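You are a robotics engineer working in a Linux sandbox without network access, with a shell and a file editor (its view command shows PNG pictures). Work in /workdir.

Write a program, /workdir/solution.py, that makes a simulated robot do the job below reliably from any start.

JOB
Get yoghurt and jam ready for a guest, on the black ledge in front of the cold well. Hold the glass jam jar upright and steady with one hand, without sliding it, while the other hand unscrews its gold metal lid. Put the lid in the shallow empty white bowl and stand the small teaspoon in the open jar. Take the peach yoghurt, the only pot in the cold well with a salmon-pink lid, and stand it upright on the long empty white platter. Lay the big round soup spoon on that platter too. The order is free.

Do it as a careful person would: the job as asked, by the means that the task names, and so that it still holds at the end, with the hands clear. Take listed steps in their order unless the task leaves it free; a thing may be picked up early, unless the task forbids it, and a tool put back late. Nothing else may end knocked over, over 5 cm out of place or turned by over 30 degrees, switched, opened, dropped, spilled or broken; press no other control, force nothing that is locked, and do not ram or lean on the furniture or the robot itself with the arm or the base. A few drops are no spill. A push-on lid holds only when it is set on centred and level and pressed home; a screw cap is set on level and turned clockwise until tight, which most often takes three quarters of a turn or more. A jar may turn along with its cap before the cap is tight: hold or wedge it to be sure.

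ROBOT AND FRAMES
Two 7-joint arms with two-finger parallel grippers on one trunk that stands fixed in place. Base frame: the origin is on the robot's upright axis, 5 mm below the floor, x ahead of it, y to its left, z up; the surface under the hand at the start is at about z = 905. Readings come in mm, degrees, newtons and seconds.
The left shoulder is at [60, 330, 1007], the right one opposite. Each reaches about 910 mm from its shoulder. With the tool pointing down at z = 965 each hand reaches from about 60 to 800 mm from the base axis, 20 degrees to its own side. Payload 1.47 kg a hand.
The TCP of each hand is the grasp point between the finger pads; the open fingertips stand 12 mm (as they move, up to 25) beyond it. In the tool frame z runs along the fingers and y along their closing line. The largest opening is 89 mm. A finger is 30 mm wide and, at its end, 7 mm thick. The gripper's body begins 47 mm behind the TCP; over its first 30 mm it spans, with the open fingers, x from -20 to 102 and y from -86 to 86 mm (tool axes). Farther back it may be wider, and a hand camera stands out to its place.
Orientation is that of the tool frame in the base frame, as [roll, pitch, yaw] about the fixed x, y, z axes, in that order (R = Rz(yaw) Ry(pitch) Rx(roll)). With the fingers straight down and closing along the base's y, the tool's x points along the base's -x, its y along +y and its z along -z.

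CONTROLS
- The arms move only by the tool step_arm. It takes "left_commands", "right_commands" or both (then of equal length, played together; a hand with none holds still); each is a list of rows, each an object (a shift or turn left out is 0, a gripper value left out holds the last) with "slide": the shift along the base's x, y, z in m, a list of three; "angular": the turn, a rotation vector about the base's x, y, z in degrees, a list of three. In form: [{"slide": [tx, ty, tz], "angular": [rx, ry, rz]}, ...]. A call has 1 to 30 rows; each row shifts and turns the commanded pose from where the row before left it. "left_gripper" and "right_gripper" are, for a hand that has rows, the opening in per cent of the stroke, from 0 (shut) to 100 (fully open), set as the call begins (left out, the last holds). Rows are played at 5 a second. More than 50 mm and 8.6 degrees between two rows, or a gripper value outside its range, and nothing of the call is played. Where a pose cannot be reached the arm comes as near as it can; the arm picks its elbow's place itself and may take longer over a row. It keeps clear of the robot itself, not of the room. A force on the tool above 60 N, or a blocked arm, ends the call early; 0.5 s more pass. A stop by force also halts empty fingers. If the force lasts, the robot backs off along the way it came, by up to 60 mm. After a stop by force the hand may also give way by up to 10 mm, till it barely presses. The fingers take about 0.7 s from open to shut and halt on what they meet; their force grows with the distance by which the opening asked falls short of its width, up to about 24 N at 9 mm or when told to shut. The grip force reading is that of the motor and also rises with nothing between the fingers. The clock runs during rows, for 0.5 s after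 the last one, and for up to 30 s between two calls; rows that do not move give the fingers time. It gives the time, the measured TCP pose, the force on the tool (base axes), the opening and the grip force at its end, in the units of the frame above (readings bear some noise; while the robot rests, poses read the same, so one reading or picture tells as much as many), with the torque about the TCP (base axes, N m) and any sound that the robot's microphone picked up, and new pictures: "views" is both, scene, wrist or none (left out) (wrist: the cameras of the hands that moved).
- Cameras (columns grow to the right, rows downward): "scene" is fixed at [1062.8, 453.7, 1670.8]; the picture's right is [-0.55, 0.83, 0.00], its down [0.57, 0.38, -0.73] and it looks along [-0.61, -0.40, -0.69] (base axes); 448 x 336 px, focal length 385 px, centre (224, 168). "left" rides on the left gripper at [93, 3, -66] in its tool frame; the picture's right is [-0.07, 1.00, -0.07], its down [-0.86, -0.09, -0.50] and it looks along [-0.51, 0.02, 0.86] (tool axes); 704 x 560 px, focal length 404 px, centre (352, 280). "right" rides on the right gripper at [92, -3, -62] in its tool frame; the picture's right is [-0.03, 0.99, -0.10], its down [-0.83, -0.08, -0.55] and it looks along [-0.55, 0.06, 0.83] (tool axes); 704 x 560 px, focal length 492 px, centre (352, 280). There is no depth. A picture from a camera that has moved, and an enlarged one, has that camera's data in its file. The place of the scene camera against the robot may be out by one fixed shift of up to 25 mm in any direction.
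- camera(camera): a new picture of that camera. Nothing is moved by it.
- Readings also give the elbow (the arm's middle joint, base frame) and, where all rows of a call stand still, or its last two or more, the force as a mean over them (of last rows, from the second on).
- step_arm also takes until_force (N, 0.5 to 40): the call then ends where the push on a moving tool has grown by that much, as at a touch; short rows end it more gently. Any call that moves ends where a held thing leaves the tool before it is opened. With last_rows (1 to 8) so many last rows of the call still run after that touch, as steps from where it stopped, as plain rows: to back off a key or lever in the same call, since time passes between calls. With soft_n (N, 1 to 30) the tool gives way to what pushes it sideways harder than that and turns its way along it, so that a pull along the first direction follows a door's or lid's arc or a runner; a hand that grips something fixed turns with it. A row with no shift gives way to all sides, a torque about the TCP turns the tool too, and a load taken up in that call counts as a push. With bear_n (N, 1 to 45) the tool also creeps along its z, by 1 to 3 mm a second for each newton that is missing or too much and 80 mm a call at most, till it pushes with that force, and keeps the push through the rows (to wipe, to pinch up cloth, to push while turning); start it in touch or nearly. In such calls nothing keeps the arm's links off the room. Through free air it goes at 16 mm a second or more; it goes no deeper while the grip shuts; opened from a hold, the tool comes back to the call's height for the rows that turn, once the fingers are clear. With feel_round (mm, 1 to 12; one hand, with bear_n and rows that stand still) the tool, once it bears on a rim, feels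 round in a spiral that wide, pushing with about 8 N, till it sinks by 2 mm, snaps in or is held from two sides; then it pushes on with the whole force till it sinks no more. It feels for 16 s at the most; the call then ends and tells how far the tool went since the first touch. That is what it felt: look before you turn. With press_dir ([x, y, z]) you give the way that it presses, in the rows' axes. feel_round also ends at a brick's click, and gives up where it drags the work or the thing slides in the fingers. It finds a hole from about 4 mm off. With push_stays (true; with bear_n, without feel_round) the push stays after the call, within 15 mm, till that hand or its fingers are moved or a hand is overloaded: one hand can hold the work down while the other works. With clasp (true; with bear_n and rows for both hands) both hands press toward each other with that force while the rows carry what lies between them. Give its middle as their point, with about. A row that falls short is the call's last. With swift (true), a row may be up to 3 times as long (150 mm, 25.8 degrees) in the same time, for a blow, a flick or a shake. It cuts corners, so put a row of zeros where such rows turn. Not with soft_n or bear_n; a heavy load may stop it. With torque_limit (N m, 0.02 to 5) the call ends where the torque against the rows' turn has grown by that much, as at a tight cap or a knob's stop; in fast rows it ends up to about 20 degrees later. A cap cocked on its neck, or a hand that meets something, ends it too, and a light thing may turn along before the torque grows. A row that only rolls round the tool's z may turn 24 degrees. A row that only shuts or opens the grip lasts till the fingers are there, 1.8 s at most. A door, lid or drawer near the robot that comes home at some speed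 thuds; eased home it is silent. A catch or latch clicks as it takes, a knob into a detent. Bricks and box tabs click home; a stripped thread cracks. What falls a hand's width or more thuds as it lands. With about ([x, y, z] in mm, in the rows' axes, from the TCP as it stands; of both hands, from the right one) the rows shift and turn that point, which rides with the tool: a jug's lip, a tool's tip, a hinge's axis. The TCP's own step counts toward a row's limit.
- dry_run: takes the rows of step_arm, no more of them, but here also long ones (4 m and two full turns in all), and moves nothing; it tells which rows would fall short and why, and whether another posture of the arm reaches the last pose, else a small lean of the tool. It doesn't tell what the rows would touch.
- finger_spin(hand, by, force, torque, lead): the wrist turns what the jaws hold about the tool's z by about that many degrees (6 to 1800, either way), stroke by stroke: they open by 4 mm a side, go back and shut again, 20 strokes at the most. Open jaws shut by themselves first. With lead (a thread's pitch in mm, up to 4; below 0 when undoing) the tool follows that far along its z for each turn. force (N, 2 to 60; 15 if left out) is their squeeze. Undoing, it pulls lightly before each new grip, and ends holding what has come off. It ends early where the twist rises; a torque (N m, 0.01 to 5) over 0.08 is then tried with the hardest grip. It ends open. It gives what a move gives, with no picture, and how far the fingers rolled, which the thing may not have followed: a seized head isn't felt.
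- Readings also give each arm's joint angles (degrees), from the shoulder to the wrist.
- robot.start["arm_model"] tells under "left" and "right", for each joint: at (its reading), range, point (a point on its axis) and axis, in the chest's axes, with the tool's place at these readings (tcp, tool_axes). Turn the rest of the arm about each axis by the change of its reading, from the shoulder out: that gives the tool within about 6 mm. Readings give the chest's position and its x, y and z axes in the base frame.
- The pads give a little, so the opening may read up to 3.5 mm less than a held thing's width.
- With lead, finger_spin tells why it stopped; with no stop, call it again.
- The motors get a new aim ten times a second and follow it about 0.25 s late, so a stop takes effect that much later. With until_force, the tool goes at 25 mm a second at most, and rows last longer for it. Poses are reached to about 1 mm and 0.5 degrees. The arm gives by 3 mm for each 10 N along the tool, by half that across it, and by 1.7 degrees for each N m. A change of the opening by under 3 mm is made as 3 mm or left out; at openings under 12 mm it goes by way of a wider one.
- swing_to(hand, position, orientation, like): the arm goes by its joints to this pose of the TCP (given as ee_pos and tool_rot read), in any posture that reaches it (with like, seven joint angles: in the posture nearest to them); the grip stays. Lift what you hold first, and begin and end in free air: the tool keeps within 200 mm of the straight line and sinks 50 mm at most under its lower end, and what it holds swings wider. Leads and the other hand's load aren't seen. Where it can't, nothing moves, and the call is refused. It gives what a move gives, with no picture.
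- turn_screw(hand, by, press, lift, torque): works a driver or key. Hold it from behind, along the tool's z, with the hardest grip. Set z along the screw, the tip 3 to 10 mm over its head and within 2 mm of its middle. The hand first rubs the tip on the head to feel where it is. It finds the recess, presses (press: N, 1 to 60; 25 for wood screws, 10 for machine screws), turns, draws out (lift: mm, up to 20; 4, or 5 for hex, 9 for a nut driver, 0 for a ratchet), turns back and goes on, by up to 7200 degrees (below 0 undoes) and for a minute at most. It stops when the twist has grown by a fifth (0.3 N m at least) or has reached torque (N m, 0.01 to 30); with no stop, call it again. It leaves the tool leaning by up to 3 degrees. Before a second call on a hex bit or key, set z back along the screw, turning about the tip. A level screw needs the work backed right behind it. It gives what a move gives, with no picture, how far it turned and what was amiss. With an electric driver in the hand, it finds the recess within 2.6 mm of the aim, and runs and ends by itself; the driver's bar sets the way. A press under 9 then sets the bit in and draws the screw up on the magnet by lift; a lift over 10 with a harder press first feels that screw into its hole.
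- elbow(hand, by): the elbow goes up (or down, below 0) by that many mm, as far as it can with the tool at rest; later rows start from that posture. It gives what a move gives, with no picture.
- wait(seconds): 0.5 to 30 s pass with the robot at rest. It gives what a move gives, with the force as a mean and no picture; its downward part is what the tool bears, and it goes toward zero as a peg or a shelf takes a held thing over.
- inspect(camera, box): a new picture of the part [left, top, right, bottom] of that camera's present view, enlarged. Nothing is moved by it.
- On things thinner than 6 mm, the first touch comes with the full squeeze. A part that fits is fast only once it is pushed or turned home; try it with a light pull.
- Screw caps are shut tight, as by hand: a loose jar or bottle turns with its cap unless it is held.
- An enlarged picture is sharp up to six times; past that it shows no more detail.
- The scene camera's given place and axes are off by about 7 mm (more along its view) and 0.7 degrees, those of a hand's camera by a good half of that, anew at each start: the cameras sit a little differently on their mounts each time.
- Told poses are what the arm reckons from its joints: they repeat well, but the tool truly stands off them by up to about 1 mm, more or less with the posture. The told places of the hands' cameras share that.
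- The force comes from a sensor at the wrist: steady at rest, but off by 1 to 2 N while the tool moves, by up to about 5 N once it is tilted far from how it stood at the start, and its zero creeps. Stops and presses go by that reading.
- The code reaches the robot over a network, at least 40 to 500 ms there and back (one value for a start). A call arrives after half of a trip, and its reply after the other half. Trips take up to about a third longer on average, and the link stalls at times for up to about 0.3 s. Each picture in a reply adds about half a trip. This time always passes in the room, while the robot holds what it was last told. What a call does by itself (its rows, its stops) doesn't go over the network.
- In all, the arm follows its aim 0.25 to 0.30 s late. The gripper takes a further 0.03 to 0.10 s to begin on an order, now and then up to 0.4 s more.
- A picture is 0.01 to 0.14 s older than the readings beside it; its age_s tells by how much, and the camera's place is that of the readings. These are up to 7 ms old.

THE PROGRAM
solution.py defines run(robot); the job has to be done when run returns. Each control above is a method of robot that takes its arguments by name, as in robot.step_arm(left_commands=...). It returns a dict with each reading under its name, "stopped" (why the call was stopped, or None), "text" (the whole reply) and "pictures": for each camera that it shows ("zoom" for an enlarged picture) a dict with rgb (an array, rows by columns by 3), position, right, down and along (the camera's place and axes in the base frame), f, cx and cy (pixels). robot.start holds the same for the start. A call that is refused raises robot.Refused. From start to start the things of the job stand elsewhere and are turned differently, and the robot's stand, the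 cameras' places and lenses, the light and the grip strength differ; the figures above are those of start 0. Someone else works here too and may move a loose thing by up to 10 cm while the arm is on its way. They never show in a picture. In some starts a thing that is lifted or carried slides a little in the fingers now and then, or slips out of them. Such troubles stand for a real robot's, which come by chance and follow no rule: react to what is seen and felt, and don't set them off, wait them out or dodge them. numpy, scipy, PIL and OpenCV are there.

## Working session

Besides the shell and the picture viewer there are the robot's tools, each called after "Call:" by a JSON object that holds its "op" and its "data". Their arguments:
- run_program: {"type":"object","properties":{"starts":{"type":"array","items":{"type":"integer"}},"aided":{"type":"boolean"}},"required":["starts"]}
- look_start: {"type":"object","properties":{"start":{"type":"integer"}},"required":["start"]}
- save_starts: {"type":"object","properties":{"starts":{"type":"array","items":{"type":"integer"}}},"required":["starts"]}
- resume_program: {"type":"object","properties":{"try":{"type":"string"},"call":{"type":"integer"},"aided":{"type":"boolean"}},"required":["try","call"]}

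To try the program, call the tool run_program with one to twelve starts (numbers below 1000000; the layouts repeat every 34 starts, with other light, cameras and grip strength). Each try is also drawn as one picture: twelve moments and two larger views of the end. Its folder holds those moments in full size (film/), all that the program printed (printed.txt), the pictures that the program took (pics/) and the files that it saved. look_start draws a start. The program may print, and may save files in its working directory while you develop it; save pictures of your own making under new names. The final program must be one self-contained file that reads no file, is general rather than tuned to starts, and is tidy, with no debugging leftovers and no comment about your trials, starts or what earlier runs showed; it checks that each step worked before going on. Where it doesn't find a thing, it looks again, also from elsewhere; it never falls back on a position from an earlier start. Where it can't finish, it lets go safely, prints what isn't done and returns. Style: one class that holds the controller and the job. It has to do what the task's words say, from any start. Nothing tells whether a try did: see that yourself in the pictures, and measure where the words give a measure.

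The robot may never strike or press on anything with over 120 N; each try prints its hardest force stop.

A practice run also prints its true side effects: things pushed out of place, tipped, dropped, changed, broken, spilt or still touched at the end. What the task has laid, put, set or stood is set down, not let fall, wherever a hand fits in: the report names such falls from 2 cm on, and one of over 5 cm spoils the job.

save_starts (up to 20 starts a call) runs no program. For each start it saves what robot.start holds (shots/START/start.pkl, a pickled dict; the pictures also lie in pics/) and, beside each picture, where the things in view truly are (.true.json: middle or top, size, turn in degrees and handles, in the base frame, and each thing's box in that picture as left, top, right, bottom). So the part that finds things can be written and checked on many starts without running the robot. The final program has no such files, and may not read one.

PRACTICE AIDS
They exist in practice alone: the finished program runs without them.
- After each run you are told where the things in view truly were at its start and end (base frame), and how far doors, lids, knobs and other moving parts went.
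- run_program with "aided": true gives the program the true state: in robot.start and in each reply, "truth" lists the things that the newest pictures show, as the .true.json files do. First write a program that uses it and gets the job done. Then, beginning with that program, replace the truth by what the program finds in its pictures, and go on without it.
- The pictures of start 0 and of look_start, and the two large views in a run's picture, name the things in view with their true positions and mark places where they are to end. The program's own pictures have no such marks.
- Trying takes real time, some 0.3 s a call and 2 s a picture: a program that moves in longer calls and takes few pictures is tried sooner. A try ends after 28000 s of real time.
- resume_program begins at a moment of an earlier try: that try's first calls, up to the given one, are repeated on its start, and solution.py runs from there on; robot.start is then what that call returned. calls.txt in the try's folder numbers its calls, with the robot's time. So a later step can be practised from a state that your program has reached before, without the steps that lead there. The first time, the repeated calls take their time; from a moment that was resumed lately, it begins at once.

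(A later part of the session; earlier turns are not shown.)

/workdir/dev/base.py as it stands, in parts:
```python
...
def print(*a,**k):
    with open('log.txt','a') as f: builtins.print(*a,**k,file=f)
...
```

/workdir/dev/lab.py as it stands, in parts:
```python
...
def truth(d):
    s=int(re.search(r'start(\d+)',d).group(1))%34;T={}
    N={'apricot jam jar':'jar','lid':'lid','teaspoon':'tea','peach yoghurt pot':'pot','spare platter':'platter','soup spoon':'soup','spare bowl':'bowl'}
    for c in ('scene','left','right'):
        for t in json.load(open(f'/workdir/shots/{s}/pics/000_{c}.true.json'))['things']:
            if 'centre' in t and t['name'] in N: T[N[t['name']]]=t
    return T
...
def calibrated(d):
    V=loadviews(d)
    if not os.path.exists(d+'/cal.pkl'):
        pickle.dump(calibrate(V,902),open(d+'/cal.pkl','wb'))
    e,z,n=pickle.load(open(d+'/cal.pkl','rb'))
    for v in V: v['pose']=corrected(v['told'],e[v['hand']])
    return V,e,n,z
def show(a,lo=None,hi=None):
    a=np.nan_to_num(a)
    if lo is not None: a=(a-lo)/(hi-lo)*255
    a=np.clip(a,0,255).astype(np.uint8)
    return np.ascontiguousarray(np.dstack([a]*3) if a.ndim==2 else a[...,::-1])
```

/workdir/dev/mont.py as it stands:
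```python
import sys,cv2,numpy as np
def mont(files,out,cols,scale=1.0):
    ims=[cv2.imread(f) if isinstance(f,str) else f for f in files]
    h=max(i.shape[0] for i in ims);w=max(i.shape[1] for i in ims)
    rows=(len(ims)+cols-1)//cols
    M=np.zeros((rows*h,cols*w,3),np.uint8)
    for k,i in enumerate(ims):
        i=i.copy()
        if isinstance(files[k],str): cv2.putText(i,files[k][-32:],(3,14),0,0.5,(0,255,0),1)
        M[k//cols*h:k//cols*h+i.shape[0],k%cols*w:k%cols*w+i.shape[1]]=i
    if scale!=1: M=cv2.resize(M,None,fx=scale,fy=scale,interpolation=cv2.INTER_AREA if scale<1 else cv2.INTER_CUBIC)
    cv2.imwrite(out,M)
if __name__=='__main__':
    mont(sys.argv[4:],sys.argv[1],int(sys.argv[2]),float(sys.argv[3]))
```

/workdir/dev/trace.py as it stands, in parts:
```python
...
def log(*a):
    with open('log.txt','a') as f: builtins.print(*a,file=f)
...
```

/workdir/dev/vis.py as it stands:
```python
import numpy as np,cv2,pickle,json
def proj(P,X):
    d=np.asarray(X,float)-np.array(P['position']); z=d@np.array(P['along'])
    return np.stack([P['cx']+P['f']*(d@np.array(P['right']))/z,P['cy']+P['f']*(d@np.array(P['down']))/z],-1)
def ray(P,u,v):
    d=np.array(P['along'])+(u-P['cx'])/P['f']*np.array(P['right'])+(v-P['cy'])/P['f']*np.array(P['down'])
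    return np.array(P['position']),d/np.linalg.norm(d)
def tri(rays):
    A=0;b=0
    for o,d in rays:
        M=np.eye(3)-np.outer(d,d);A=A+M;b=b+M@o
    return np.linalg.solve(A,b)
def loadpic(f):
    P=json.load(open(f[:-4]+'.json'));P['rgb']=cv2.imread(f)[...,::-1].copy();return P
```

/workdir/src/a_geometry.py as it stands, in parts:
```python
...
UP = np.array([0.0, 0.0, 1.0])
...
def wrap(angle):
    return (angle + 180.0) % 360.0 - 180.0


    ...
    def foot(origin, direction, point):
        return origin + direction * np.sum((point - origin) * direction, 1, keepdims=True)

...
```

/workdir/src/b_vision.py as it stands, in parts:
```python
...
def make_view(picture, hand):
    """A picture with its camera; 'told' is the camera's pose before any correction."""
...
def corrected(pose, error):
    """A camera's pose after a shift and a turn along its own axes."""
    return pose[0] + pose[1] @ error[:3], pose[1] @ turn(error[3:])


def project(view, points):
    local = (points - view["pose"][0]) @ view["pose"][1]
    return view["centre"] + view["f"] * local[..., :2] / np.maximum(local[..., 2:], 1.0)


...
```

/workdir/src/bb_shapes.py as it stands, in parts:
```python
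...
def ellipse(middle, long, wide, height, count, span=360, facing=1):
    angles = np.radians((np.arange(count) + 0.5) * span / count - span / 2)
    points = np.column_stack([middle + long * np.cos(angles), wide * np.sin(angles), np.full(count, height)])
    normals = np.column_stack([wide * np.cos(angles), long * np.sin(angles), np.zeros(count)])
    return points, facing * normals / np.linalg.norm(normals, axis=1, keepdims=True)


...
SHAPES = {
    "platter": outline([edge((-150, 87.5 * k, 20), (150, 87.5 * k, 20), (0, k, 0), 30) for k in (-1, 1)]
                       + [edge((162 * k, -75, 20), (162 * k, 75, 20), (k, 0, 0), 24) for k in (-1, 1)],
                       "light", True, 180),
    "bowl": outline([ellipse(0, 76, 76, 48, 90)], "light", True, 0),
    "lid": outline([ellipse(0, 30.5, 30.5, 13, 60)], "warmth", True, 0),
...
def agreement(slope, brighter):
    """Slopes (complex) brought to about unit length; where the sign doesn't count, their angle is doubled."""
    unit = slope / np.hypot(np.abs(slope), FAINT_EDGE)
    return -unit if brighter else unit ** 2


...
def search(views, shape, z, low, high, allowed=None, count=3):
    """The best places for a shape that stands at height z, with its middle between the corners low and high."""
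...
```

```bash
cd /workdir && cat > dev/l.sh <<'E'
# usage: l.sh dir [from-pattern] [maxlines]
grep -v -e swing -e snapshot -e in_reach -e lid_comes -e roll/ -e '^FIND' -e '^POTS' $1/log.txt | sed -n "/${2:-GRASP}/,\$p" | sed -e 's/ q \[[^]]*\]//' -e "s/'until_force'/uf/" -e "s/'[a-z]*_gripper'/g/" -e 's/\(\.[0-9][0-9]\)[0-9]*/\1/g' -e 's/, /,/g' | cut -c1-${W:-190} | head -${3:-200}
E
sh dev/l.sh runs/008_start6
```

```text
GRASP soup spoon left 51.44 [354.9 186.3 924.8] -83.88 0.0
33 take_spoon/approach/grip l 1 {g: 100.0} t 62.4 [270.1,560.0,1185.0] [180,-10,45] F [0.3,0.3,-0.2] w 88.8 0.1   
CONFIRM soup spoon [-0.3  0.5 -0. ] 0.1 0.86
NOTE soup spoon [353.7 195.  898.9] 276.2 1.04 0.86
38 take_spoon/approach/grip l 1 {g: 31.46} t 70.7 [354.7,186.2,994.5] [-180,0,-84] F [0.1,-0.1,-0.2] w 27.6 0.0   
39 take_spoon/reach_in/move l 2  t 71.9 [354.8,186.7,979.8] [180,0,-84] F [0.3,0.0,-0.1] w 27.6 0.0   
      TRUE soup [366,131,909] -84.0 0 [899.0,918.0] [[363.0,156.0,908.0]]
40 take_spoon/reach_in/move l 12 {uf: 5} t 75.1 [354.8,186.9,929.4] [-180,0,-84] F [0.2,0.0,-0.3] w 27.6 0.0   
      TRUE soup [372,96,909] -84.0 0 [899.0,918.0] [[369.0,120.0,908.0]]
41 take_spoon/close_on/grip l 1 {g: 0.0} t 76.5 [354.8,186.9,929.6] [-180,0,-84] F [0.1,0.1,-0.2] w 0.0 22.8   
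TROUBLE take_spoon(hand,"soup spoon",(8,-10,-30),(0,180))
    ~~~~~~~~~~~~~~~^^^^^^^^^^^^^^^^^^^^^^^^^^^^^^^^^^^^^^^^^^^^^
  File "solution.py",line 952,in take_spoon
    self.close_on(hand,name,2.5,15)
    ~~~~~~~~~~~~~^^^^^^^^^^^^^^^^^^^^^
  File "solution.py",line 853,in close_on
    raise RuntimeError(f"the {hand} hand missed the {name}")
RuntimeError: the left hand missed the soup spoon

42 <module>/run/run camera {'camera': 'scene'} 
43 <module>/run/run camera {'camera': 'left'} 
44 <module>/run/run camera {'camera': 'right'} 
45 run/run/grip l 1 {g: 22.47} t 78.9 [354.8,186.9,929.6] [-180,0,-84] F [0.3,0.0,-0.2] w 20.0 0.1   
46 run/shift/move l 3  t 80.3 [354.3,187.0,999.7] [-180,0,-84] F [0.3,0.1,-0.4] w 20.0 0.1   
47 run/run/grip r 1 {g: 100.0} t 81.4 [269.8,-559.7,1185.1] [180,-10,-45] F [-0.3,0.2,0.2] w 88.8 0.1   
48 run/shift/move r 3  t 82.8 [260.8,-550.9,1254.3] [180,-10,-45] F [-0.1,0.2,-0.1] w 88.8 0.0   
49 run/open_jar/grip l 1 {g: 100.0} t 84.4 [354.4,187.1,999.3] [-180,0,-84] F [0.5,0.1,-0.3] w 88.8 0.0   
52 run/open_jar/grip r 1 {g: 100.0} t 89.8 [261.0,-551.1,1253.8] [180,-10,-45] F [-0.3,-0.2,0.1] w 88.8 0.1   
JARPLAN [(78,'left',-150),(89,'left',-135),(99,'left',-120),(82,'left',-105),(98,'left',-90),(104,'left',-75),(105,'left',-60),(111,'left',-45),(110,'left',-30),(120,'left',-15),(118,'left',
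56 open_jar/shift/move l 14 {uf: 5} t 103.4 [311.1,-99.8,968.1] [-179,-80,-16] F [0.0,1.1,-0.4] w 88.8 0.0   
CONFIRM lid [ 1.8 -0.1 -0. ] 0.0 0.73
CONFIRM lid [-0.7  0.4 -0. ] -0.0 0.99
63 open_jar/reach_in/move l 3  t 113.5 [329.7,-104.9,965.0] [-179,-80,-16] F [-0.2,1.6,-0.6] w 88.8 0.0   
64 open_jar/reach_in/move l 12 {uf: 5} t 116.7 [382.5,-119.8,954.8] [-180,-80,-16] F [-0.3,1.2,-0.4] w 88.8 0.1   
65 open_jar/close_on/grip l 1 {g: 0.0} t 118.1 [382.4,-119.7,954.9] [-180,-80,-15] F [0.0,1.2,-0.4] w 70.4 27.6   
      TRUE jar [389,-122,951] -4.0 0 [899.0,1003.0] 
      TRUE lid [389,-122,1000] 78.0 0 [993.0,1007.0] 
66 run/open_jar/move r 9 {uf: 5} t 121.6 [388.2,-120.7,1014.9] [180,0,-15] F [-0.2,-0.1,0.3] w 88.8 0.1   
68 open_jar/close_on/grip r 1 {g: 0.0} t 125.5 [388.2,-120.7,1014.7] [180,0,-55] F [-0.5,-0.4,0.6] w 60.4 27.5   
69 run/open_jar/move r 4  t 127.1 [388.4,-120.5,1014.8] [180,0,-47] F [-0.7,-0.6,0.3] w 60.4 27.9   
      TRUE lid [389,-121,1000] 86.0 0 [993.0,1007.0] 
70 run/open_jar/move r 11  t 130.1 [388.3,-121.3,1015.5] [180,0,25] F [-1.9,-2.9,0.8] w 60.4 28.0   
      TRUE lid [389,-121,1001] 158.0 0 [994.0,1008.0] 
73 run/open_jar/grip r 1 {g: 83.59} t 134.6 [388.3,-120.8,1015.8] [-180,0,25] F [-0.3,0.0,0.2] w 74.8 0.0   
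75 open_jar/close_on/grip r 1 {g: 0.0} t 139.3 [388.0,-120.5,1016.1] [180,0,-55] F [-0.4,-0.2,0.3] w 60.8 27.4   
76 run/open_jar/move r 4  t 140.9 [387.8,-120.5,1016.2] [180,0,-47] F [-0.7,-0.7,0.3] w 60.8 28.3   
      TRUE lid [389,-122,1001] 166.0 0 [994.0,1008.0] 
77 run/open_jar/move r 11  t 143.9 [388.0,-121.1,1016.9] [180,0,25] F [-1.7,-3.5,1.2] w 60.8 27.8   
      TRUE lid [389,-121,1002] -122.0 0 [995.0,1009.0] 
80 run/open_jar/grip r 1 {g: 84.04} t 148.4 [388.3,-121.2,1017.2] [-180,0,25] F [-0.1,0.0,0.1] w 74.8 0.1   
82 open_jar/close_on/grip r 1 {g: 0.0} t 153.2 [388.3,-121.3,1017.3] [180,0,-55] F [-0.2,0.0,0.4] w 61.2 27.7   
83 run/open_jar/move r 4  t 154.9 [388.2,-121.2,1017.4] [-180,0,-47] F [-0.2,-0.1,0.2] w 61.2 27.8   
      TRUE lid [389,-122,1002] -114.0 0 [995.0,1009.0] 
84 run/open_jar/move r 11  t 157.9 [388.1,-121.7,1017.6] [180,0,25] F [-0.4,-0.7,0.1] w 61.2 27.5   
      TRUE lid [389,-121,1002] -42.0 0 [995.0,1009.0] 
      TRUE lid [389,-121,1006] -42.0 0 [999.0,1013.0] 
      TRUE lid [389,-121,1009] -42.0 0 [1002.0,1016.0] 
87 run/open_jar/move r 6  t 164.1 [388.1,-121.2,1047.1] [180,0,25] F [-0.2,0.0,-0.2] w 61.2 27.9   
      TRUE lid [389,-121,1032] -42.0 0 [1024.0,1039.0] 
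88 run/open_jar/grip l 1 {g: 100.0} t 165.3 [382.3,-119.8,954.9] [-180,-80,-15] F [-0.2,1.4,-0.6] w 88.8 0.0   
89 open_jar/shift/move l 8  t 167.7 [311.0,-99.8,967.7] [-180,-80,-15] F [0.1,1.4,-0.1] w 88.8 0.0   
90 open_jar/shift/move l 3  t 169.1 [311.5,-99.9,1037.8] [-180,-80,-15] F [-0.3,1.3,-0.5] w 88.8 0.0   
CARRY 29.99 0 1 [ 388. -121. 1052.] [ 511. -333. 1052.] [[ 28.  -6. -27. 109.  -3.  77. -23.]]
96 serve_lid/carry/move r 1  t 178.8 [388.2,-121.3,1053.2] [180,0,25] F [-0.2,0.1,0.0] w 61.2 28.2   
      TRUE lid [389,-121,1038] -42.0 0 [1031.0,1045.0] 
97 serve_lid/carry/move r 13  t 182.2 [510.5,-333.9,1052.8] [180,0,25] F [-0.1,0.1,0.2] w 61.2 27.8   
      TRUE lid [511,-333,1038] -42.0 0 [1030.0,1045.0] 
100 serve_lid/set_down/move r 1  t 184.9 [510.5,-333.8,1052.7] [180,0,25] F [0.1,0.2,-0.1] w 61.2 27.3   
101 serve_lid/set_down/move r 22 {uf: 4} t 190.2 [510.7,-333.9,942.6] [180,0,25] F [-0.1,0.1,0.5] w 61.2 27.5   
      TRUE lid [511,-333,927] -42.0 0 [920.0,934.0] 
102 serve_lid/set_down/move r 14 {uf: 2.5} t 193.8 [511.0,-333.6,930.4] [180,0,25] F [-0.2,0.3,2.1] w 61.2 27.4   
      TRUE lid [512,-333,915] -42.0 0 [908.0,922.0] 
SETDOWN lid [ 0.06 -0.27 -4.70]
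103 serve_lid/set_down/grip r 1 {g: 75.50} t 195.0 [511.1,-333.7,930.1] [180,0,25] F [-0.2,0.1,2.4] w 67.2 0.1   
      TRUE lid [512,-333,912] -42.0 0 [905.0,919.0] 
NOTE lid [ 511.  -333.6  906.8] 0.0 1.00 0.84
104 set_down/shift/move r 7  t 197.3 [510.4,-333.6,999.8] [180,0,25] F [-0.2,0.4,0.2] w 67.2 0.0   
CONFIRM jar [0.5 0.1 0. ] 0.0 0.47
TROUBLE (-54,),(180,))
    ~~~~~~~~~~~~~~~^^^^^^^^^^^^^^^^^^^^^^^^^^^^^^^^^^
  File "solution.py",line 947,in take_spoon
    position,rot = self.approach(hand,name,grasps,28)
                    ~~~~~~~~~~~~~^^^^^^^^^^^^^^^^^^^^^^^^
  File "solution.py",line 828,in approach
    raise RuntimeError(f"the {hand} hand has no way to the {name}")
RuntimeError: the right hand has no way to the teaspoon

110 <module>/run/run camera {'camera': 'scene'} 
111 <module>/run/run camera {'camera': 'left'} 
112 <module>/run/run camera {'camera': 'right'} 
113 run/run/grip l 1 {g: 100.0} t 204.8 [270.7,559.3,1179.8] [-180,-10,45] F [0.3,0.1,-0.3] w 88.8 0.0   
114 run/shift/move l 3  t 206.2 [261.7,550.5,1248.1] [-180,-10,45] F [0.0,0.0,-0.1] w 88.8 0.1   
115 run/run/grip r 1 {g: 97.97} t 207.4 [338.5,-169.2,1153.9] [-180,-28,33] F [-0.6,-1.3,0.9] w 87.2 0.1   
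116 run/shift/move r 3  t 208.8 [310.8,-187.0,1215.4] [-180,-28,33] F [-0.6,-1.3,0.7] w 87.2 0.1   
GRASP pot right 21.10 [ 775.1 -190.5  830. ] 45.00 19.99
118 take_pot/approach/grip r 1 {g: 100.0} t 212.6 [310.9,-186.8,1215.4] [-180,-28,33] F [-0.6,-1.2,0.7] w 87.2 0.1   
CONFIRM pot [ 0.4 -0.2 -0. ] -0.0 0.87
NOTE pot [ 778.3 -188.   769.7] -0.0 1.01 0.87
123 take_pot/approach/grip r 1 {g: 100.0} t 219.3 [758.3,-207.5,896.1] [-180,-20,45] F [-0.4,-1.0,0.8] w 87.2 0.0   
GAP 1.81
124 take_pot/reach_in/move r 2  t 220.5 [762.3,-203.9,881.8] [-180,-20,45] F [-0.6,-1.1,1.1] w 87.2 0.0   
125 take_pot/reach_in/move r 12 {uf: 5} t 223.8 [775.2,-191.0,830.3] [-180,-20,45] F [-0.7,-1.0,0.6] w 87.2 0.1   
128 take_pot/close_on/grip r 1 {g: 0.0} t 227.5 [775.3,-191.0,831.0] [-180,-20,45] F [-1.5,-1.0,3.1] w 68.4 26.9   
129 take_pot/shift/move r 15  t 231.4 [775.3,-191.2,905.9] [-180,-20,45] F [-0.5,-0.8,-0.7] w 68.4 27.5   
      TRUE pot [779,-187,877] -16.0 0 [844.0,910.0] 
CARRY 17.93 0 13 [ 776. -191. 1010.] [ 504.  150. 1010.] [[40. 20.  9. 91. -5. 49.  6.]]
133 serve_yoghurt/carry/move r 14  t 238.9 [775.2,-190.8,1009.6] [-180,-20,45] F [-0.8,-0.8,-0.6] w 68.4 27.2   
      TRUE pot [779,-187,981] -16.0 0 [948.0,1014.0] 
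134 serve_yoghurt/carry/move r 21  t 243.9 [502.9,151.5,1010.8] [-180,-20,45] F [-0.7,-0.9,-0.5] w 68.4 26.6   
      TRUE pot [507,155,982] -16.0 0 [949.0,1015.0] 
137 serve_yoghurt/set_down/move r 1  t 246.6 [503.1,151.3,1010.7] [-180,-20,45] F [-0.6,-0.9,-0.4] w 68.4 26.9   
138 serve_yoghurt/set_down/move r 7 {uf: 4} t 248.9 [503.5,151.3,975.9] [-180,-20,45] F [-0.5,-0.9,-0.3] w 68.4 27.2   
      TRUE pot [507,155,947] -16.0 0 [914.0,981.0] 
139 serve_yoghurt/set_down/move r 14 {uf: 2.5} t 252.6 [503.3,151.3,964.8] [-180,-20,45] F [-0.4,-1.4,1.9] w 68.4 27.8  stopped in row 14 (right hand): the force on the tool changed by as mu
      TRUE pot [507,155,937] -16.0 0 [903.0,970.0] 
SETDOWN pot [-0.65  1.00 -3.00]
140 serve_yoghurt/set_down/grip r 1 {g: 100.0} t 253.8 [503.3,151.3,964.8] [-180,-20,45] F [-0.3,-0.9,1.0] w 88.8 0.0   
NOTE pot [506.3 154.3 903.5] -0.0 1.01 0.87
141 set_down/shift/move r 7  t 256.0 [486.1,133.9,1030.6] [-180,-20,45] F [-0.3,-0.8,0.9] w 88.8 0.0   
cpu 20.88
```

```bash
cd /workdir && sh dev/l.sh runs/008_start1 "CONFIRM.jar" | grep -v -e '^ *~' ; echo ------; sh dev/l.sh runs/008_start1 GRASP 32 | tail -22
```

```text
CONFIRM jar [-0.1 -0.1  0. ] 0.0 0.39
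GRASP teaspoon left 52.41 [434.1 -36.8 919.8] 33.91 0.0
111 take_spoon/approach/grip l 1 {g: 100.0} t 200.9 [328.1,141.3,1149.4] [180,-28,-36] F [-0.1,-0.1,0.1] w 88.9 0.1   
CONFIRM teaspoon [-1.3 -1.2 -0. ] -0.1 0.79
NOTE teaspoon [388.3 -67.9 893.3] 213.8 0.99 0.79
115 take_spoon/approach/grip l 1 {g: 31.46} t 207.1 [434.8,-36.3,989.8] [180,0,34] F [0.0,0.2,0.0] w 28.0 0.0   
116 take_spoon/reach_in/move l 2  t 208.2 [432.5,-37.9,975.0] [180,0,34] F [-0.1,0.0,0.1] w 28.0 0.1   
117 take_spoon/reach_in/move l 12 {uf: 5} t 211.3 [432.5,-37.7,924.2] [180,0,34] F [0.1,-0.1,0.2] w 28.0 0.1   
118 serve_teaspoon/take_spoon/move l 15 {uf: 3} t 214.1 [432.6,-37.9,919.9] [180,0,34] F [0.2,0.0,0.9] w 28.0 0.1  stopped in row 11 (left hand): the force on the tool changed by as much as 
TOUCH 25.34
119 take_spoon/close_on/grip l 1 {g: 0.0} t 215.4 [432.4,-37.8,920.0] [180,0,34] F [0.3,0.0,0.6] w 9.1 28.1   
CARRY 29.87 2 3 [ 433.  -38. 1148.] [ 364.  104. 1148.] [[ 54. -22.  18. 135. -68.  93. 115.]]
121 serve_teaspoon/carry/move l 29  t 222.3 [433.0,-37.1,1148.6] [180,0,34] F [0.1,-0.1,-0.3] w 8.4 28.4   
      TRUE tea [392,-65,1130] -146.0 4 [1121.0,1138.0] [[408.0,-54.0,1129.0]]
122 serve_teaspoon/carry/move l 13  t 225.6 [364.6,104.1,1148.9] [180,-78,30] F [0.1,-0.2,-0.3] w 8.4 28.5   
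      TRUE tea [372,108,1096] -146.0 77 [1026.0,1166.0] [[376.0,110.0,1115.0]]
123 run/run/serve_teaspoon camera {'camera': 'scene'} 
126 serve_teaspoon/set_down/move l 1  t 228.1 [364.7,104.0,1149.0] [180,-78,30] F [0.3,-0.3,-0.1] w 8.4 28.3   
127 serve_teaspoon/set_down/move l 24 {uf: 4} t 233.7 [364.8,104.3,1031.3] [180,-78,30] F [0.3,-0.2,-0.1] w 8.4 27.9   
      TRUE tea [372,108,979] -146.0 77 [909.0,1049.0] [[376.0,110.0,998.0]]
128 serve_teaspoon/set_down/move l 14 {uf: 2.5} t 237.4 [364.5,104.1,1019.1] [180,-78,30] F [0.3,-0.3,0.7] w 8.4 27.6  stopped in row 14 (left hand): the force on the tool changed by as much
      TRUE tea [372,107,966] -146.0 77 [896.0,1037.0] [[376.0,110.0,985.0]]
SETDOWN teaspoon [ 0.54  0.21 -2.96]
129 serve_teaspoon/set_down/grip l 1 {g: 54.38} t 238.7 [364.5,104.1,1019.1] [180,-78,30] F [0.2,-0.2,0.0] w 47.9 0.1   
      TRUE tea [368,106,962] -145.0 66 [895.0,1029.0] [[375.0,111.0,979.0]]
NOTE teaspoon [377.8 110.9 961.3] -149.4 0.99 0.79
130 set_down/shift/move l 7  t 240.8 [304.8,70.1,1033.1] [180,-78,30] F [0.2,0.0,-0.1] w 47.9 0.1   
GRASP pot right 49.73 [ 730.5 -219.   825.5] 45.00 0.0
137 take_pot/approach/grip r 1 {g: 100.0} t 251.2 [269.8,-560.4,1174.5] [-180,-10,-45] F [0.2,0.1,-0.1] w 88.9 0.0   
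CONFIRM pot [-0.1 -0.9 -0. ] -0.0 0.78
NOTE pot [ 734.6 -215.6  765.5] 0.0 1.00 0.78
142 take_pot/approach/grip r 1 {g: 100.0} t 259.5 [730.5,-219.7,895.7] [180,0,45] F [0.1,0.4,0.0] w 88.9 0.0   
GAP 7.92
143 take_pot/reach_in/move r 2  t 260.6 [730.6,-219.4,880.5] [180,0,45] F [0.1,0.2,0.3] w 88.9 0.0   
144 take_pot/reach_in/move r 12 {uf: 5} t 263.7 [730.4,-219.6,825.6] [180,0,45] F [0.1,0.3,0.2] w 88.9 0.0   
147 take_pot/close_on/grip r 1 {g: 0.0} t 266.9 [730.8,-219.2,826.5] [180,0,45] F [0.6,0.2,1.9] w 68.9 26.7   
148 take_pot/shift/move r 15  t 270.6 [730.2,-219.7,900.6] [-180,0,45] F [0.1,0.1,-1.3] w 68.9 27.3   
      TRUE pot [734,-217,872] -14.0 0 [839.0,905.0] 
TROUBLE Traceback (most recent call last):
  File "solution.py",line 1120,in run
    step()
  File "solution.py",line 1113,in serve_yoghurt
    self.set_down(goals[self.carry(goals)][0],30)
TypeError: list indices must be integers or slices,not NoneType

151 <module>/run/run camera {'camera': 'scene'} 
152 <module>/run/run camera {'camera': 'left'} 
153 <module>/run/run camera {'camera': 'right'} 
cpu 20.04
------
      TRUE soup [292,319,954] -88.0 1 [945.0,963.0] [[291.0,344.0,954.0]]
43 serve_soup_spoon/carry/move l 9  t 77.8 [397.8,391.2,973.5] [180,0,-86] F [-0.1,-0.2,-0.5] w 7.3 27.1   
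      TRUE soup [397,396,954] -86.0 1 [944.0,963.0] [[395.0,421.0,953.0]]
46 serve_soup_spoon/set_down/move l 1  t 80.2 [397.6,391.0,973.6] [180,0,-86] F [0.0,-0.2,-0.5] w 7.3 27.8   
47 serve_soup_spoon/set_down/move l 7 {uf: 4} t 82.3 [397.5,391.2,939.5] [180,0,-86] F [0.1,-0.1,-0.4] w 7.3 27.8   
      TRUE soup [397,397,920] -86.0 1 [910.0,929.0] [[395.0,422.0,919.0]]
48 serve_soup_spoon/set_down/move l 14 {uf: 2.5} t 86.0 [398.1,391.6,928.1] [180,0,-86] F [-0.1,0.0,0.5] w 7.3 28.1  stopped in row 14 (left hand): the force on the tool changed by as much a
      TRUE soup [398,397,908] -86.0 1 [898.0,918.0] [[396.0,422.0,908.0]]
SETDOWN soup spoon [-0.07  0.33  -3.15]
49 serve_soup_spoon/set_down/grip l 1 {g: 30.67} t 87.1 [398.2,391.6,928.1] [180,0,-86] F [0.1,0.2,0.2] w 26.9 0.0   
NOTE soup spoon [397.5 400.4 898.4] -85.7 1.03 0.89
50 set_down/shift/move l 7  t 89.2 [397.6,390.8,998.5] [180,0,-86] F [0.1,-0.1,-0.2] w 26.9 0.0   
53 run/open_jar/grip l 1 {g: 100.0} t 91.9 [397.7,391.0,998.3] [180,0,-86] F [0.2,0.1,-0.1] w 88.9 0.0   
55 run/open_jar/grip r 1 {g: 100.0} t 96.3 [269.7,-560.9,1185.0] [-180,-10,-45] F [0.5,-0.2,0.1] w 88.9 0.2   
JARPLAN [(102,'left',0),(116,'left',15),(121,'left',30),(120,'left',45),(112,'left',60),(100,'right',0),(94,'right',15),(88,'right',30),(82,'right',45),(70,'right',60),(72,'right',75),(60,'r
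58 open_jar/shift/move l 14 {uf: 5} t 106.2 [297.1,64.8,963.6] [-180,-80,30] F [0.3,-0.3,0.1] w 88.9 0.0   
CONFIRM lid [ 1.4 -0.6 -0. ] 0.0 0.83
CONFIRM lid [ 0.5 -0.7 -0. ] 0.0 0.93
65 open_jar/reach_in/move l 2  t 115.0 [314.2,74.5,960.4] [-180,-80,30] F [0.2,-0.3,0.1] w 88.9 0.1   
66 open_jar/reach_in/move l 12 {uf: 5} t 118.1 [361.3,101.8,950.3] [-180,-80,30] F [-0.2,-0.5,0.4] w 88.9 0.1   
67 open_jar/close_on/grip l 1 {g: 0.0} t 120.0 [361.3,102.0,950.5] [-180,-80,30] F [-0.1,0.0,0.2] w 70.3 27.9   
68 run/open_jar/move r 10 {uf: 5} t 123.5 [366.1,105.0,1010.2] [180,0,30] F [-0.1,0.2,0.4] w 88.9 0.0   
```

```bash
cd /workdir && sh dev/l.sh runs/008_start2 GRASP 30 | tail -22; echo ...; tail -42 runs/008_start2/log.txt | cut -c1-330
```

```text
      TRUE soup [323,31,902] -80.0 2 [892.0,912.0] [[319.0,55.0,902.0]]
CARRY 29.80 1 2 [325.  26. 972.] [389. 387. 972.] [[ 27. -32. -32. 141. -18.  68. -68.]]
43 serve_soup_spoon/carry/move l 7  t 79.1 [324.7,26.4,972.2] [180,0,-80] F [-0.2,0.0,-0.4] w 7.6 28.3   
      TRUE soup [323,31,951] -80.0 2 [941.0,962.0] [[319.0,55.0,951.0]]
44 serve_soup_spoon/carry/move l 17  t 83.4 [388.2,388.1,972.3] [180,0,-75] F [-0.2,-0.2,-0.3] w 7.6 28.1   
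      TRUE soup [387,392,952] -75.0 2 [941.0,962.0] [[381.0,416.0,951.0]]
47 serve_soup_spoon/set_down/move l 1  t 85.9 [388.3,387.9,972.3] [180,0,-75] F [-0.2,-0.3,-0.2] w 7.6 27.8   
48 serve_soup_spoon/set_down/move l 7 {uf: 4} t 88.0 [388.5,387.5,938.3] [180,0,-75] F [-0.1,-0.1,-0.2] w 7.6 28.4   
      TRUE soup [387,392,918] -75.0 2 [907.0,928.0] [[381.0,416.0,917.0]]
49 serve_soup_spoon/set_down/move l 14 {uf: 2.5} t 91.5 [389.1,387.9,926.9] [180,0,-75] F [-0.3,-0.1,0.6] w 7.6 27.3  stopped in row 14 (left hand): the force on the tool changed by as much 
      TRUE soup [388,393,906] -75.0 2 [896.0,916.0] [[381.0,416.0,906.0]]
SETDOWN soup spoon [ 0.37   0.47 -3.28 ]
50 serve_soup_spoon/set_down/grip l 1 {g: 31.01} t 92.9 [388.2,388.1,926.5] [180,0,-75] F [0.0,-0.2,0.2] w 28.0 0.0   
NOTE soup spoon [386.5 395.9 896.7] -74.8 1.03 0.85
51 set_down/shift/move l 7  t 95.0 [388.2,387.9,996.9] [180,0,-75] F [-0.1,-0.1,0.1] w 28.0 0.1   
      TRUE soup [387,392,906] -75.0 0 [897.0,915.0] [[380.0,416.0,905.0]]
54 run/open_jar/grip l 1 {g: 100.0} t 97.9 [388.6,387.9,996.9] [180,0,-75] F [-0.1,0.0,0.0] w 88.8 0.1   
57 run/open_jar/grip r 1 {g: 100.0} t 103.0 [269.8,-559.9,1184.7] [-180,-10,-45] F [0.9,0.4,0.0] w 88.8 0.0   
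JARPLAN [(81,'left',-120),(86,'left',-90),(89,'left',-75),(93,'left',-60),(95,'left',-45),(93,'left',-30),(108,'left',-15),(118,'left',0),(124,'left',15),(126,'left',30),(121,'left',45),(115
60 open_jar/shift/move l 14 {uf: 5} t 115.0 [410.2,-36.5,962.0] [180,-80,30] F [-0.4,0.1,-0.1] w 88.8 0.1   
CONFIRM lid [ 1.9  0.7 -0. ] 0.0 0.78
CONFIRM lid [ 0.   0.3 -0. ] 0.0 0.55
...
      TRUE lid [479, 2, 993] -130.0 0 [986.0, 1000.0] 
81 run/open_jar/move r 11  t 154.0 [479.0, 2.8, 1010.5] [-180, 0, 70] F [-0.2, 2.8, 0.2] w 60.5 27.8 q [31, 11, 8, 96, -1, 73, -30]   
      TRUE lid [479, 2, 994] -58.0 0 [987.0, 1001.0] 
82 open_jar/lid_comes_off/move r 6  t 156.0 [478.9, 3.0, 1011.7] [-180, 0, 70] F [0.8, 2.4, -5.1] w 60.5 28.3 q [31, 11, 8, 96, -1, 73, -30]   
83 open_jar/lid_comes_off/move r 2  t 157.1 [478.8, 3.0, 1010.5] [-180, 0, 70] F [0.0, 2.9, -2.8] w 60.5 27.8 q [31, 11, 8, 96, -1, 73, -30]   
84 run/open_jar/grip r 1 {'right_gripper': 83.70786516853933} t 158.3 [479.7, 2.4, 1010.3] [-180, 0, 70] F [0.3, 0.4, -0.3] w 74.5 0.0 q [31, 12, 8, 96, -2, 73, -30]   
85 open_jar/roll/move r 11  t 161.2 [479.6, 2.4, 1010.4] [-180, 0, -10] F [0.5, 0.1, 0.2] w 74.5 0.0 q [36, 11, 2, 96, 0, 73, 49]   
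86 open_jar/close_on/grip r 1 {'right_gripper': 0.0} t 163.1 [479.8, 2.7, 1010.5] [-180, 0, -10] F [0.1, -0.2, 2.1] w 60.5 27.3 q [36, 11, 2, 96, 0, 73, 48]   
87 run/open_jar/move r 5  t 164.8 [479.7, 2.6, 1010.6] [-180, 0, -2] F [0.3, 0.6, 0.0] w 60.5 27.9 q [36, 11, 3, 96, 0, 73, 41]   
      TRUE lid [479, 2, 994] -50.0 0 [987.0, 1001.0] 
88 run/open_jar/move r 11  t 167.8 [479.2, 2.9, 1011.5] [-180, 0, 70] F [0.1, 1.4, 0.0] w 60.5 28.1 q [30, 12, 9, 95, -2, 73, -30]   
      TRUE lid [479, 2, 995] 22.0 0 [988.0, 1002.0] 
89 open_jar/lid_comes_off/move r 6  t 169.7 [479.0, 2.6, 1014.4] [-180, 0, 70] F [0.0, 0.5, -0.2] w 60.5 27.8 q [30, 12, 9, 95, -2, 74, -30]   
      TRUE lid [479, 1, 998] 22.0 0 [991.0, 1005.0] 
90 open_jar/lid_comes_off/move r 6  t 171.7 [479.1, 2.6, 1018.3] [-180, 0, 70] F [-0.3, 0.3, -0.1] w 60.5 27.5 q [30, 11, 9, 94, -2, 74, -30]   
      TRUE lid [479, 1, 1002] 22.0 0 [995.0, 1009.0] 
91 run/open_jar/move r 6  t 173.6 [479.3, 2.5, 1041.7] [-180, 0, 70] F [0.5, 0.3, -0.2] w 60.5 28.1 q [30, 11, 10, 91, -2, 78, -30]   
      TRUE lid [479, 1, 1025] 22.0 0 [1018.0, 1032.0] 
92 run/open_jar/grip l 1 {'left_gripper': 100.0} t 174.8 [474.4, 0.2, 948.5] [180, -80, 30] F [-0.4, 0.0, -0.1] w 88.8 0.1 q [71, 23, -7, 116, -78, 84, 139]   
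93 open_jar/shift/move l 8  t 177.1 [410.2, -37.2, 961.4] [180, -80, 30] F [-0.2, 0.2, 0.1] w 88.8 0.0 q [76, 24, -2, 113, -72, 92, 138]   
94 open_jar/shift/move l 3  t 178.5 [410.0, -37.0, 1030.9] [180, -80, 30] F [-0.4, 0.1, 0.0] w 88.8 0.2 q [76, 16, -2, 112, -73, 95, 130]   
95 serve_lid/carry/in_reach dry_run  ['every row is in reach']
CARRY 29.993321697763637 0 1 [ 479.    3. 1046.] [ 462. -327. 1046.] [[ 12. -15. -10. 119.  -3.  76. -67.]]
96 serve_lid/carry/move r 1  t 179.9 [479.2, 2.4, 1046.8] [-180, 0, 70] F [0.0, 0.1, -0.2] w 60.5 27.7 q [30, 11, 10, 90, -2, 79, -30]   
      TRUE lid [479, 1, 1030] 22.0 0 [1023.0, 1038.0] 
97 serve_lid/carry/move r 17  t 182.3 [457.2, -106.0, 1051.6] [-179, -1, 69] F [-3.5, 1.0, 0.0] w 60.5 27.7 q [23, -5, 5, 108, 2, 76, -41]  stopped in row 9 (left hand): the force on the tool passed its limit at 77 N (the readings are from after the stop) (hand on the other arm); the commanded pose is now the measured one ['stop
      TRUE lid [457, -107, 1035] 21.0 2 [1027.0, 1043.0] 
TROUBLE Traceback (most recent call last):
  File "solution.py", line 1120, in run
    step()
    ~~~~^^
  File "solution.py", line 1063, in serve_lid
    self.set_down(goals[self.carry(goals)][0], 6)
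                        ~~~~~~~~~~^^^^^^^
  File "solution.py", line 917, in carry
    raise RuntimeError(f"the {self.held.name} was stopped on its way")
RuntimeError: the lid was stopped on its way

98 <module>/run/run camera {'camera': 'scene'} 
99 <module>/run/run camera {'camera': 'left'} 
100 <module>/run/run camera {'camera': 'right'} 
cpu 18.881000315
```

```bash
cd /workdir && d=runs/008_start1; ls $d/pics/*.png | tr '\n' ' ' | sed 's#runs/008_start1/pics/##g'; python3 dev/mont.py /tmp/m.png 4 0.62 $(ls $d/pics/*.png | tail -19 | head -16)
```

```text
000_left.png 000_right.png 000_scene.png 006_left.png 009_left.png 013_left.png 017_left.png 023_right.png 027_right.png 031_right.png 034_right.png 038_right.png 044_left.png 056_left.png 064_left.png 078_right.png 080_left.png 120_right.png 128_right.png 135_left.png 140_left.png 150_scene.png 152_left.png 160_left.png 170_right.png 176_right.png 180_right.png 181_scene.png 182_left.png 183_right.png 
```

View /tmp/m.png

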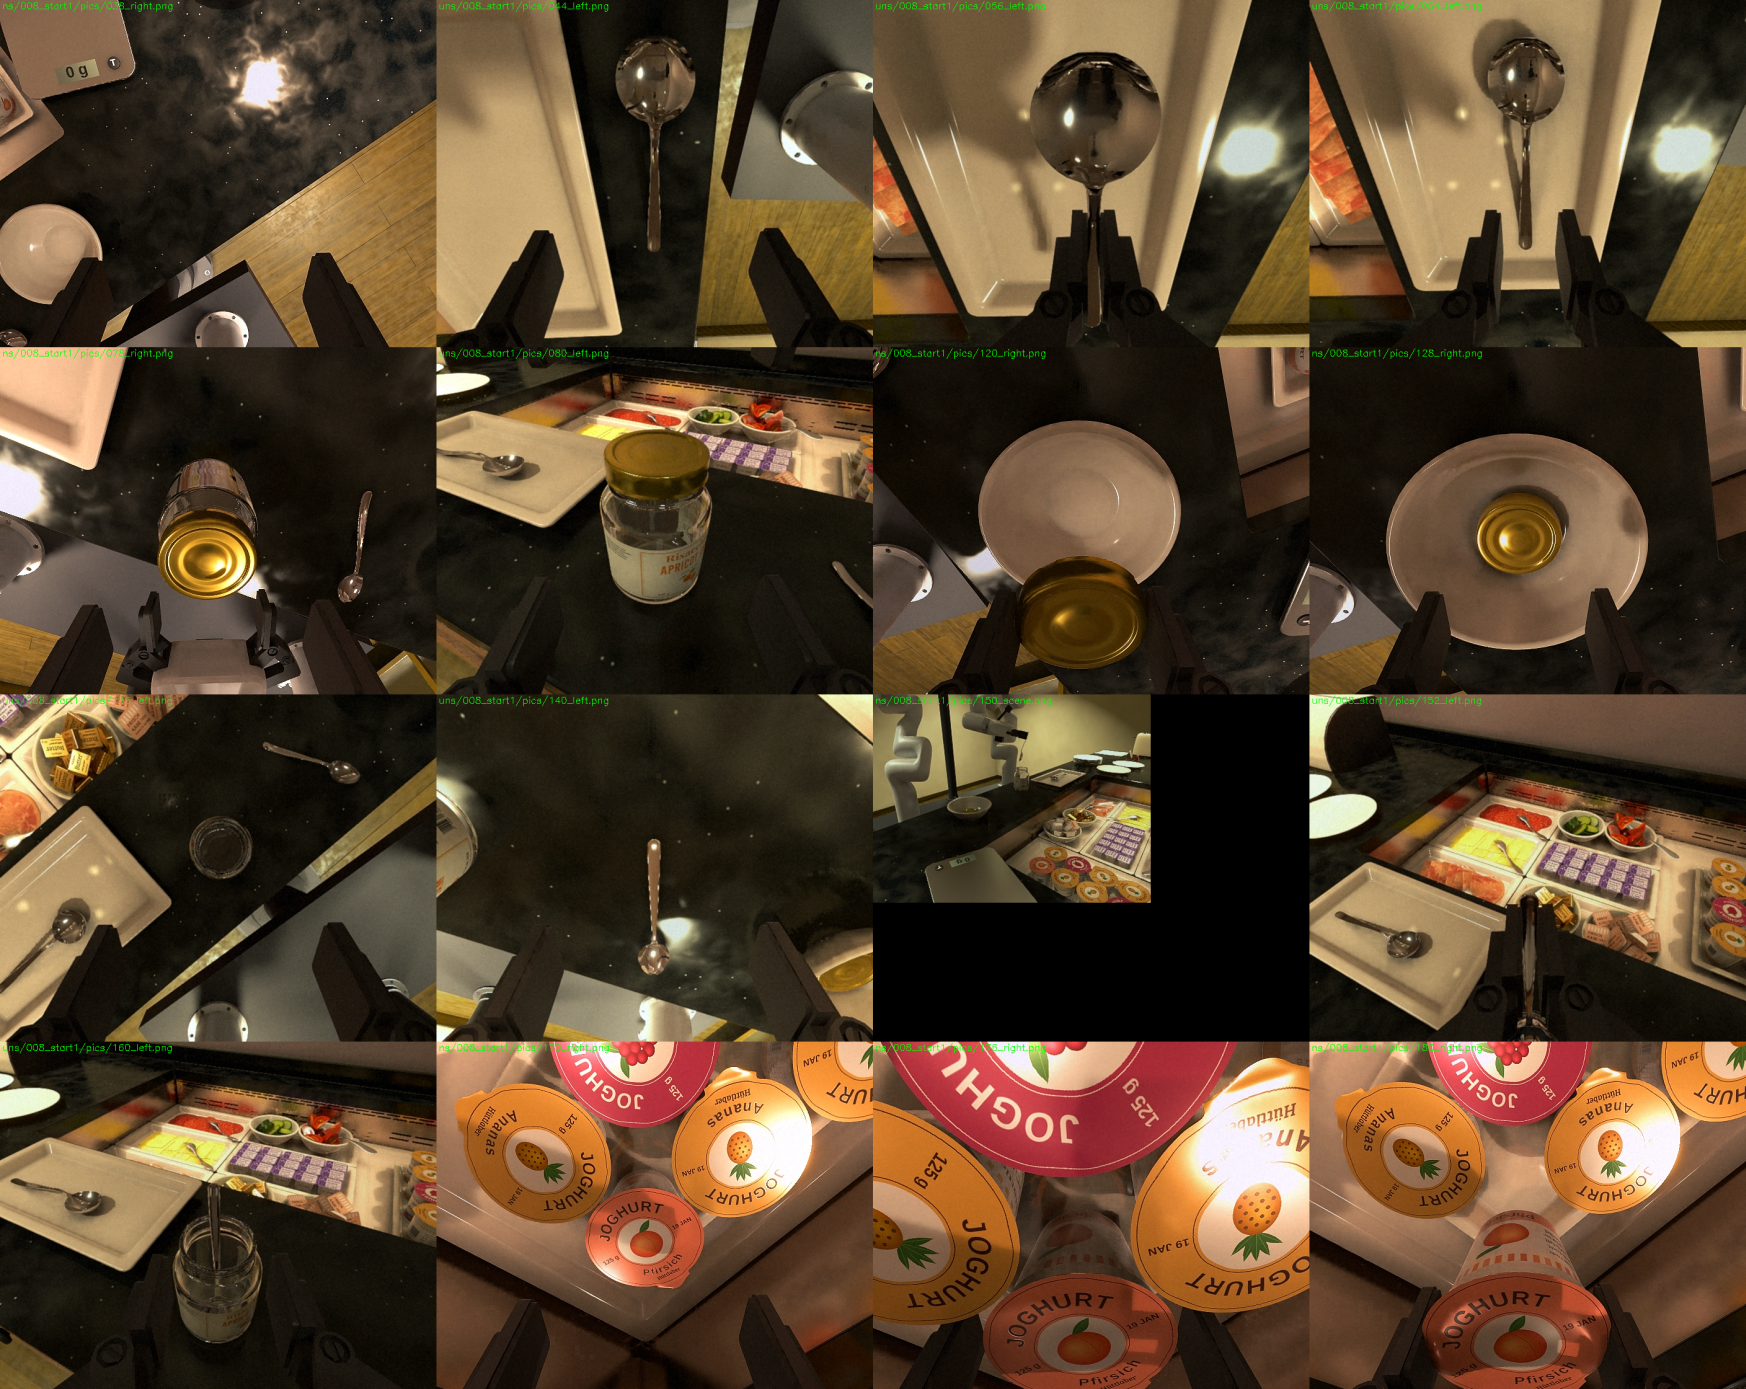

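```bash
cd /workdir && sed -i 's|    unit = slope / np.hypot(np.abs(slope), FAINT_EDGE)|    unit = slope * (1 / np.hypot(np.abs(slope), FAINT_EDGE))|' src/bb_shapes.py && cat > /tmp/t.py <<'E'
exec(open('/workdir/dev/lab.py').read())
from multiprocessing import Pool
def one(d):
    V,e,n,z=calibrated(d);T=truth(d);out=[d]
    for nm,k in (('soup spoon','soup'),('teaspoon','tea')):
        for b in (True,False):
            P=search(V,SHAPES[nm]._replace(brighter=b),z,(250,-650),(600,650),count=4)
            out.append(f"  {k} {b} "+str([(int(np.linalg.norm(p.foot[:2]-T[k]['centre'][:2])),int(wrap(p.yaw-T[k]['yaw'])),round(p.score,2)) for p in P]))
    return '\n'.join(out)
print(os.cpu_count())
with Pool(4) as p: print('\n'.join(p.map(one,['runs/006_start39','runs/006_start42','runs/006_start61','runs/008_start1','runs/008_start2','runs/008_start6'])))
E
OMP_NUM_THREADS=1 python3 /tmp/t.py
```

```text
2
runs/006_start39
  soup True [(2, 0, 0.94), (94, 90, 0.5), (75, 68, 0.47), (32, 28, 0.46)]
  soup False [(2, 0, 0.85), (27, -24, 0.49), (131, 164, 0.44), (26, 23, 0.42)]
  tea True [(0, 0, 0.92), (407, -86, 0.66), (441, 97, 0.36), (466, 94, 0.35)]
  tea False [(0, 0, 0.83), (408, -86, 0.65), (483, 91, 0.39), (449, 87, 0.38)]
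runs/006_start42
  soup True [(2, 0, 0.93), (36, 31, 0.48), (131, -166, 0.47), (131, 169, 0.43)]
  soup False [(2, 0, 0.85), (128, 152, 0.47), (28, -24, 0.39), (112, -117, 0.36)]
  tea True [(1, 0, 0.94), (248, -177, 0.64), (36, -177, 0.39), (142, -2, 0.37)]
  tea False [(1, 0, 0.82), (245, -177, 0.59), (292, 7, 0.35), (365, -27, 0.32)]
runs/006_start61
  soup True [(3, 0, 0.85), (115, -124, 0.4), (52, 46, 0.39), (129, 160, 0.38)]
  soup False [(3, 0, 0.79), (27, 24, 0.43), (82, -77, 0.4), (377, 46, 0.37)]
  tea True [(1, 0, 0.93), (370, -51, 0.65), (91, 174, 0.43), (422, 128, 0.35)]
  tea False [(1, 0, 0.84), (373, -51, 0.58), (91, 178, 0.38), (422, 129, 0.33)]
runs/008_start1
  soup True [(3, 0, 0.87), (130, 165, 0.46), (124, 141, 0.45), (141, -177, 0.35)]
  soup False [(3, 0, 0.8), (27, -23, 0.46), (129, 158, 0.45), (391, -51, 0.32)]
  tea True [(0, 0, 0.94), (380, 56, 0.59), (91, 175, 0.45), (443, -122, 0.32)]
  tea False [(0, 0, 0.83), (383, 56, 0.53), (427, -130, 0.37), (92, -177, 0.35)]
runs/008_start2
  soup True [(3, 0, 0.91), (132, 178, 0.47), (119, -129, 0.44), (111, 114, 0.41)]
  soup False [(3, 0, 0.81), (179, 166, 0.48), (25, 21, 0.42), (112, -115, 0.39)]
  tea True [(0, 0, 0.95), (377, -168, 0.67), (93, 174, 0.45), (413, 12, 0.32)]
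  tea False [(0, 0, 0.85), (375, -165, 0.46), (446, -170, 0.4), (480, -2, 0.33)]
runs/008_start6
  soup True [(3, 0, 0.88), (132, 170, 0.47), (26, 22, 0.47), (116, -122, 0.46)]
  soup False [(3, 0, 0.81), (26, 22, 0.44), (29, -25, 0.44), (360, 73, 0.34)]
  tea True [(1, 0, 0.94), (357, -70, 0.63), (408, 113, 0.44), (491, 106, 0.41)]
  tea False [(1, 0, 0.85), (355, -73, 0.49), (392, 107, 0.37), (372, 107, 0.31)]
```

```bash
cd /workdir && cat >> dev/lab.py <<'E'
def pic(d,n):
    f=glob.glob(f'{d}/pics/{n:03d}_*.png')[0];V,e,_,z=calibrated(d) if not os.path.exists(d+'/cal.pkl') else (None,pickle.load(open(d+'/cal.pkl','rb'))[0],0,0)
    v=make_view(loadpic(f),'left' if 'left' in f else 'right');v['pose']=corrected(v['told'],e[v['hand']]);v['file']=f
    return v
def crop(v,p,mm,size=500,pts=(),gamma=0.6):
    c=project(v,np.array(p,float));r=v['f']*mm/np.linalg.norm(p-v['pose'][0]);s=size/2/r
    M=np.array([[s,0,size/2-s*c[0]],[0,s,size/2-s*c[1]]])
    im=show(255*(np.clip(cv2.warpAffine(v['rgb'],M,(size,size),flags=cv2.INTER_CUBIC),0,255)/255)**gamma)
    for P,col in zip(pts,[(0,0,255),(0,255,0),(255,0,0),(0,255,255),(255,0,255),(255,255,0)]*3):
        for q in project(v,P): cv2.circle(im,tuple((M@[*q,1]).round().astype(int).tolist()),1,col,-1)
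    return im
E
cat > /tmp/t.py <<'E'
exec(open('/workdir/dev/lab.py').read())
d='runs/008_start1';J=np.array([367,105,895.])
rings=[J+ellipse(0,r,r,h,24)[0] for r,h in ((28,103),(36,78),(36,5),(36,50))]
ims=[crop(pic(d,n),J+60*UP,75,560,rings) for n in (80,135,160)]
cv2.imwrite('/tmp/m.png',np.hstack(ims))
E
python3 /tmp/t.py
```

```text
(no output)
```

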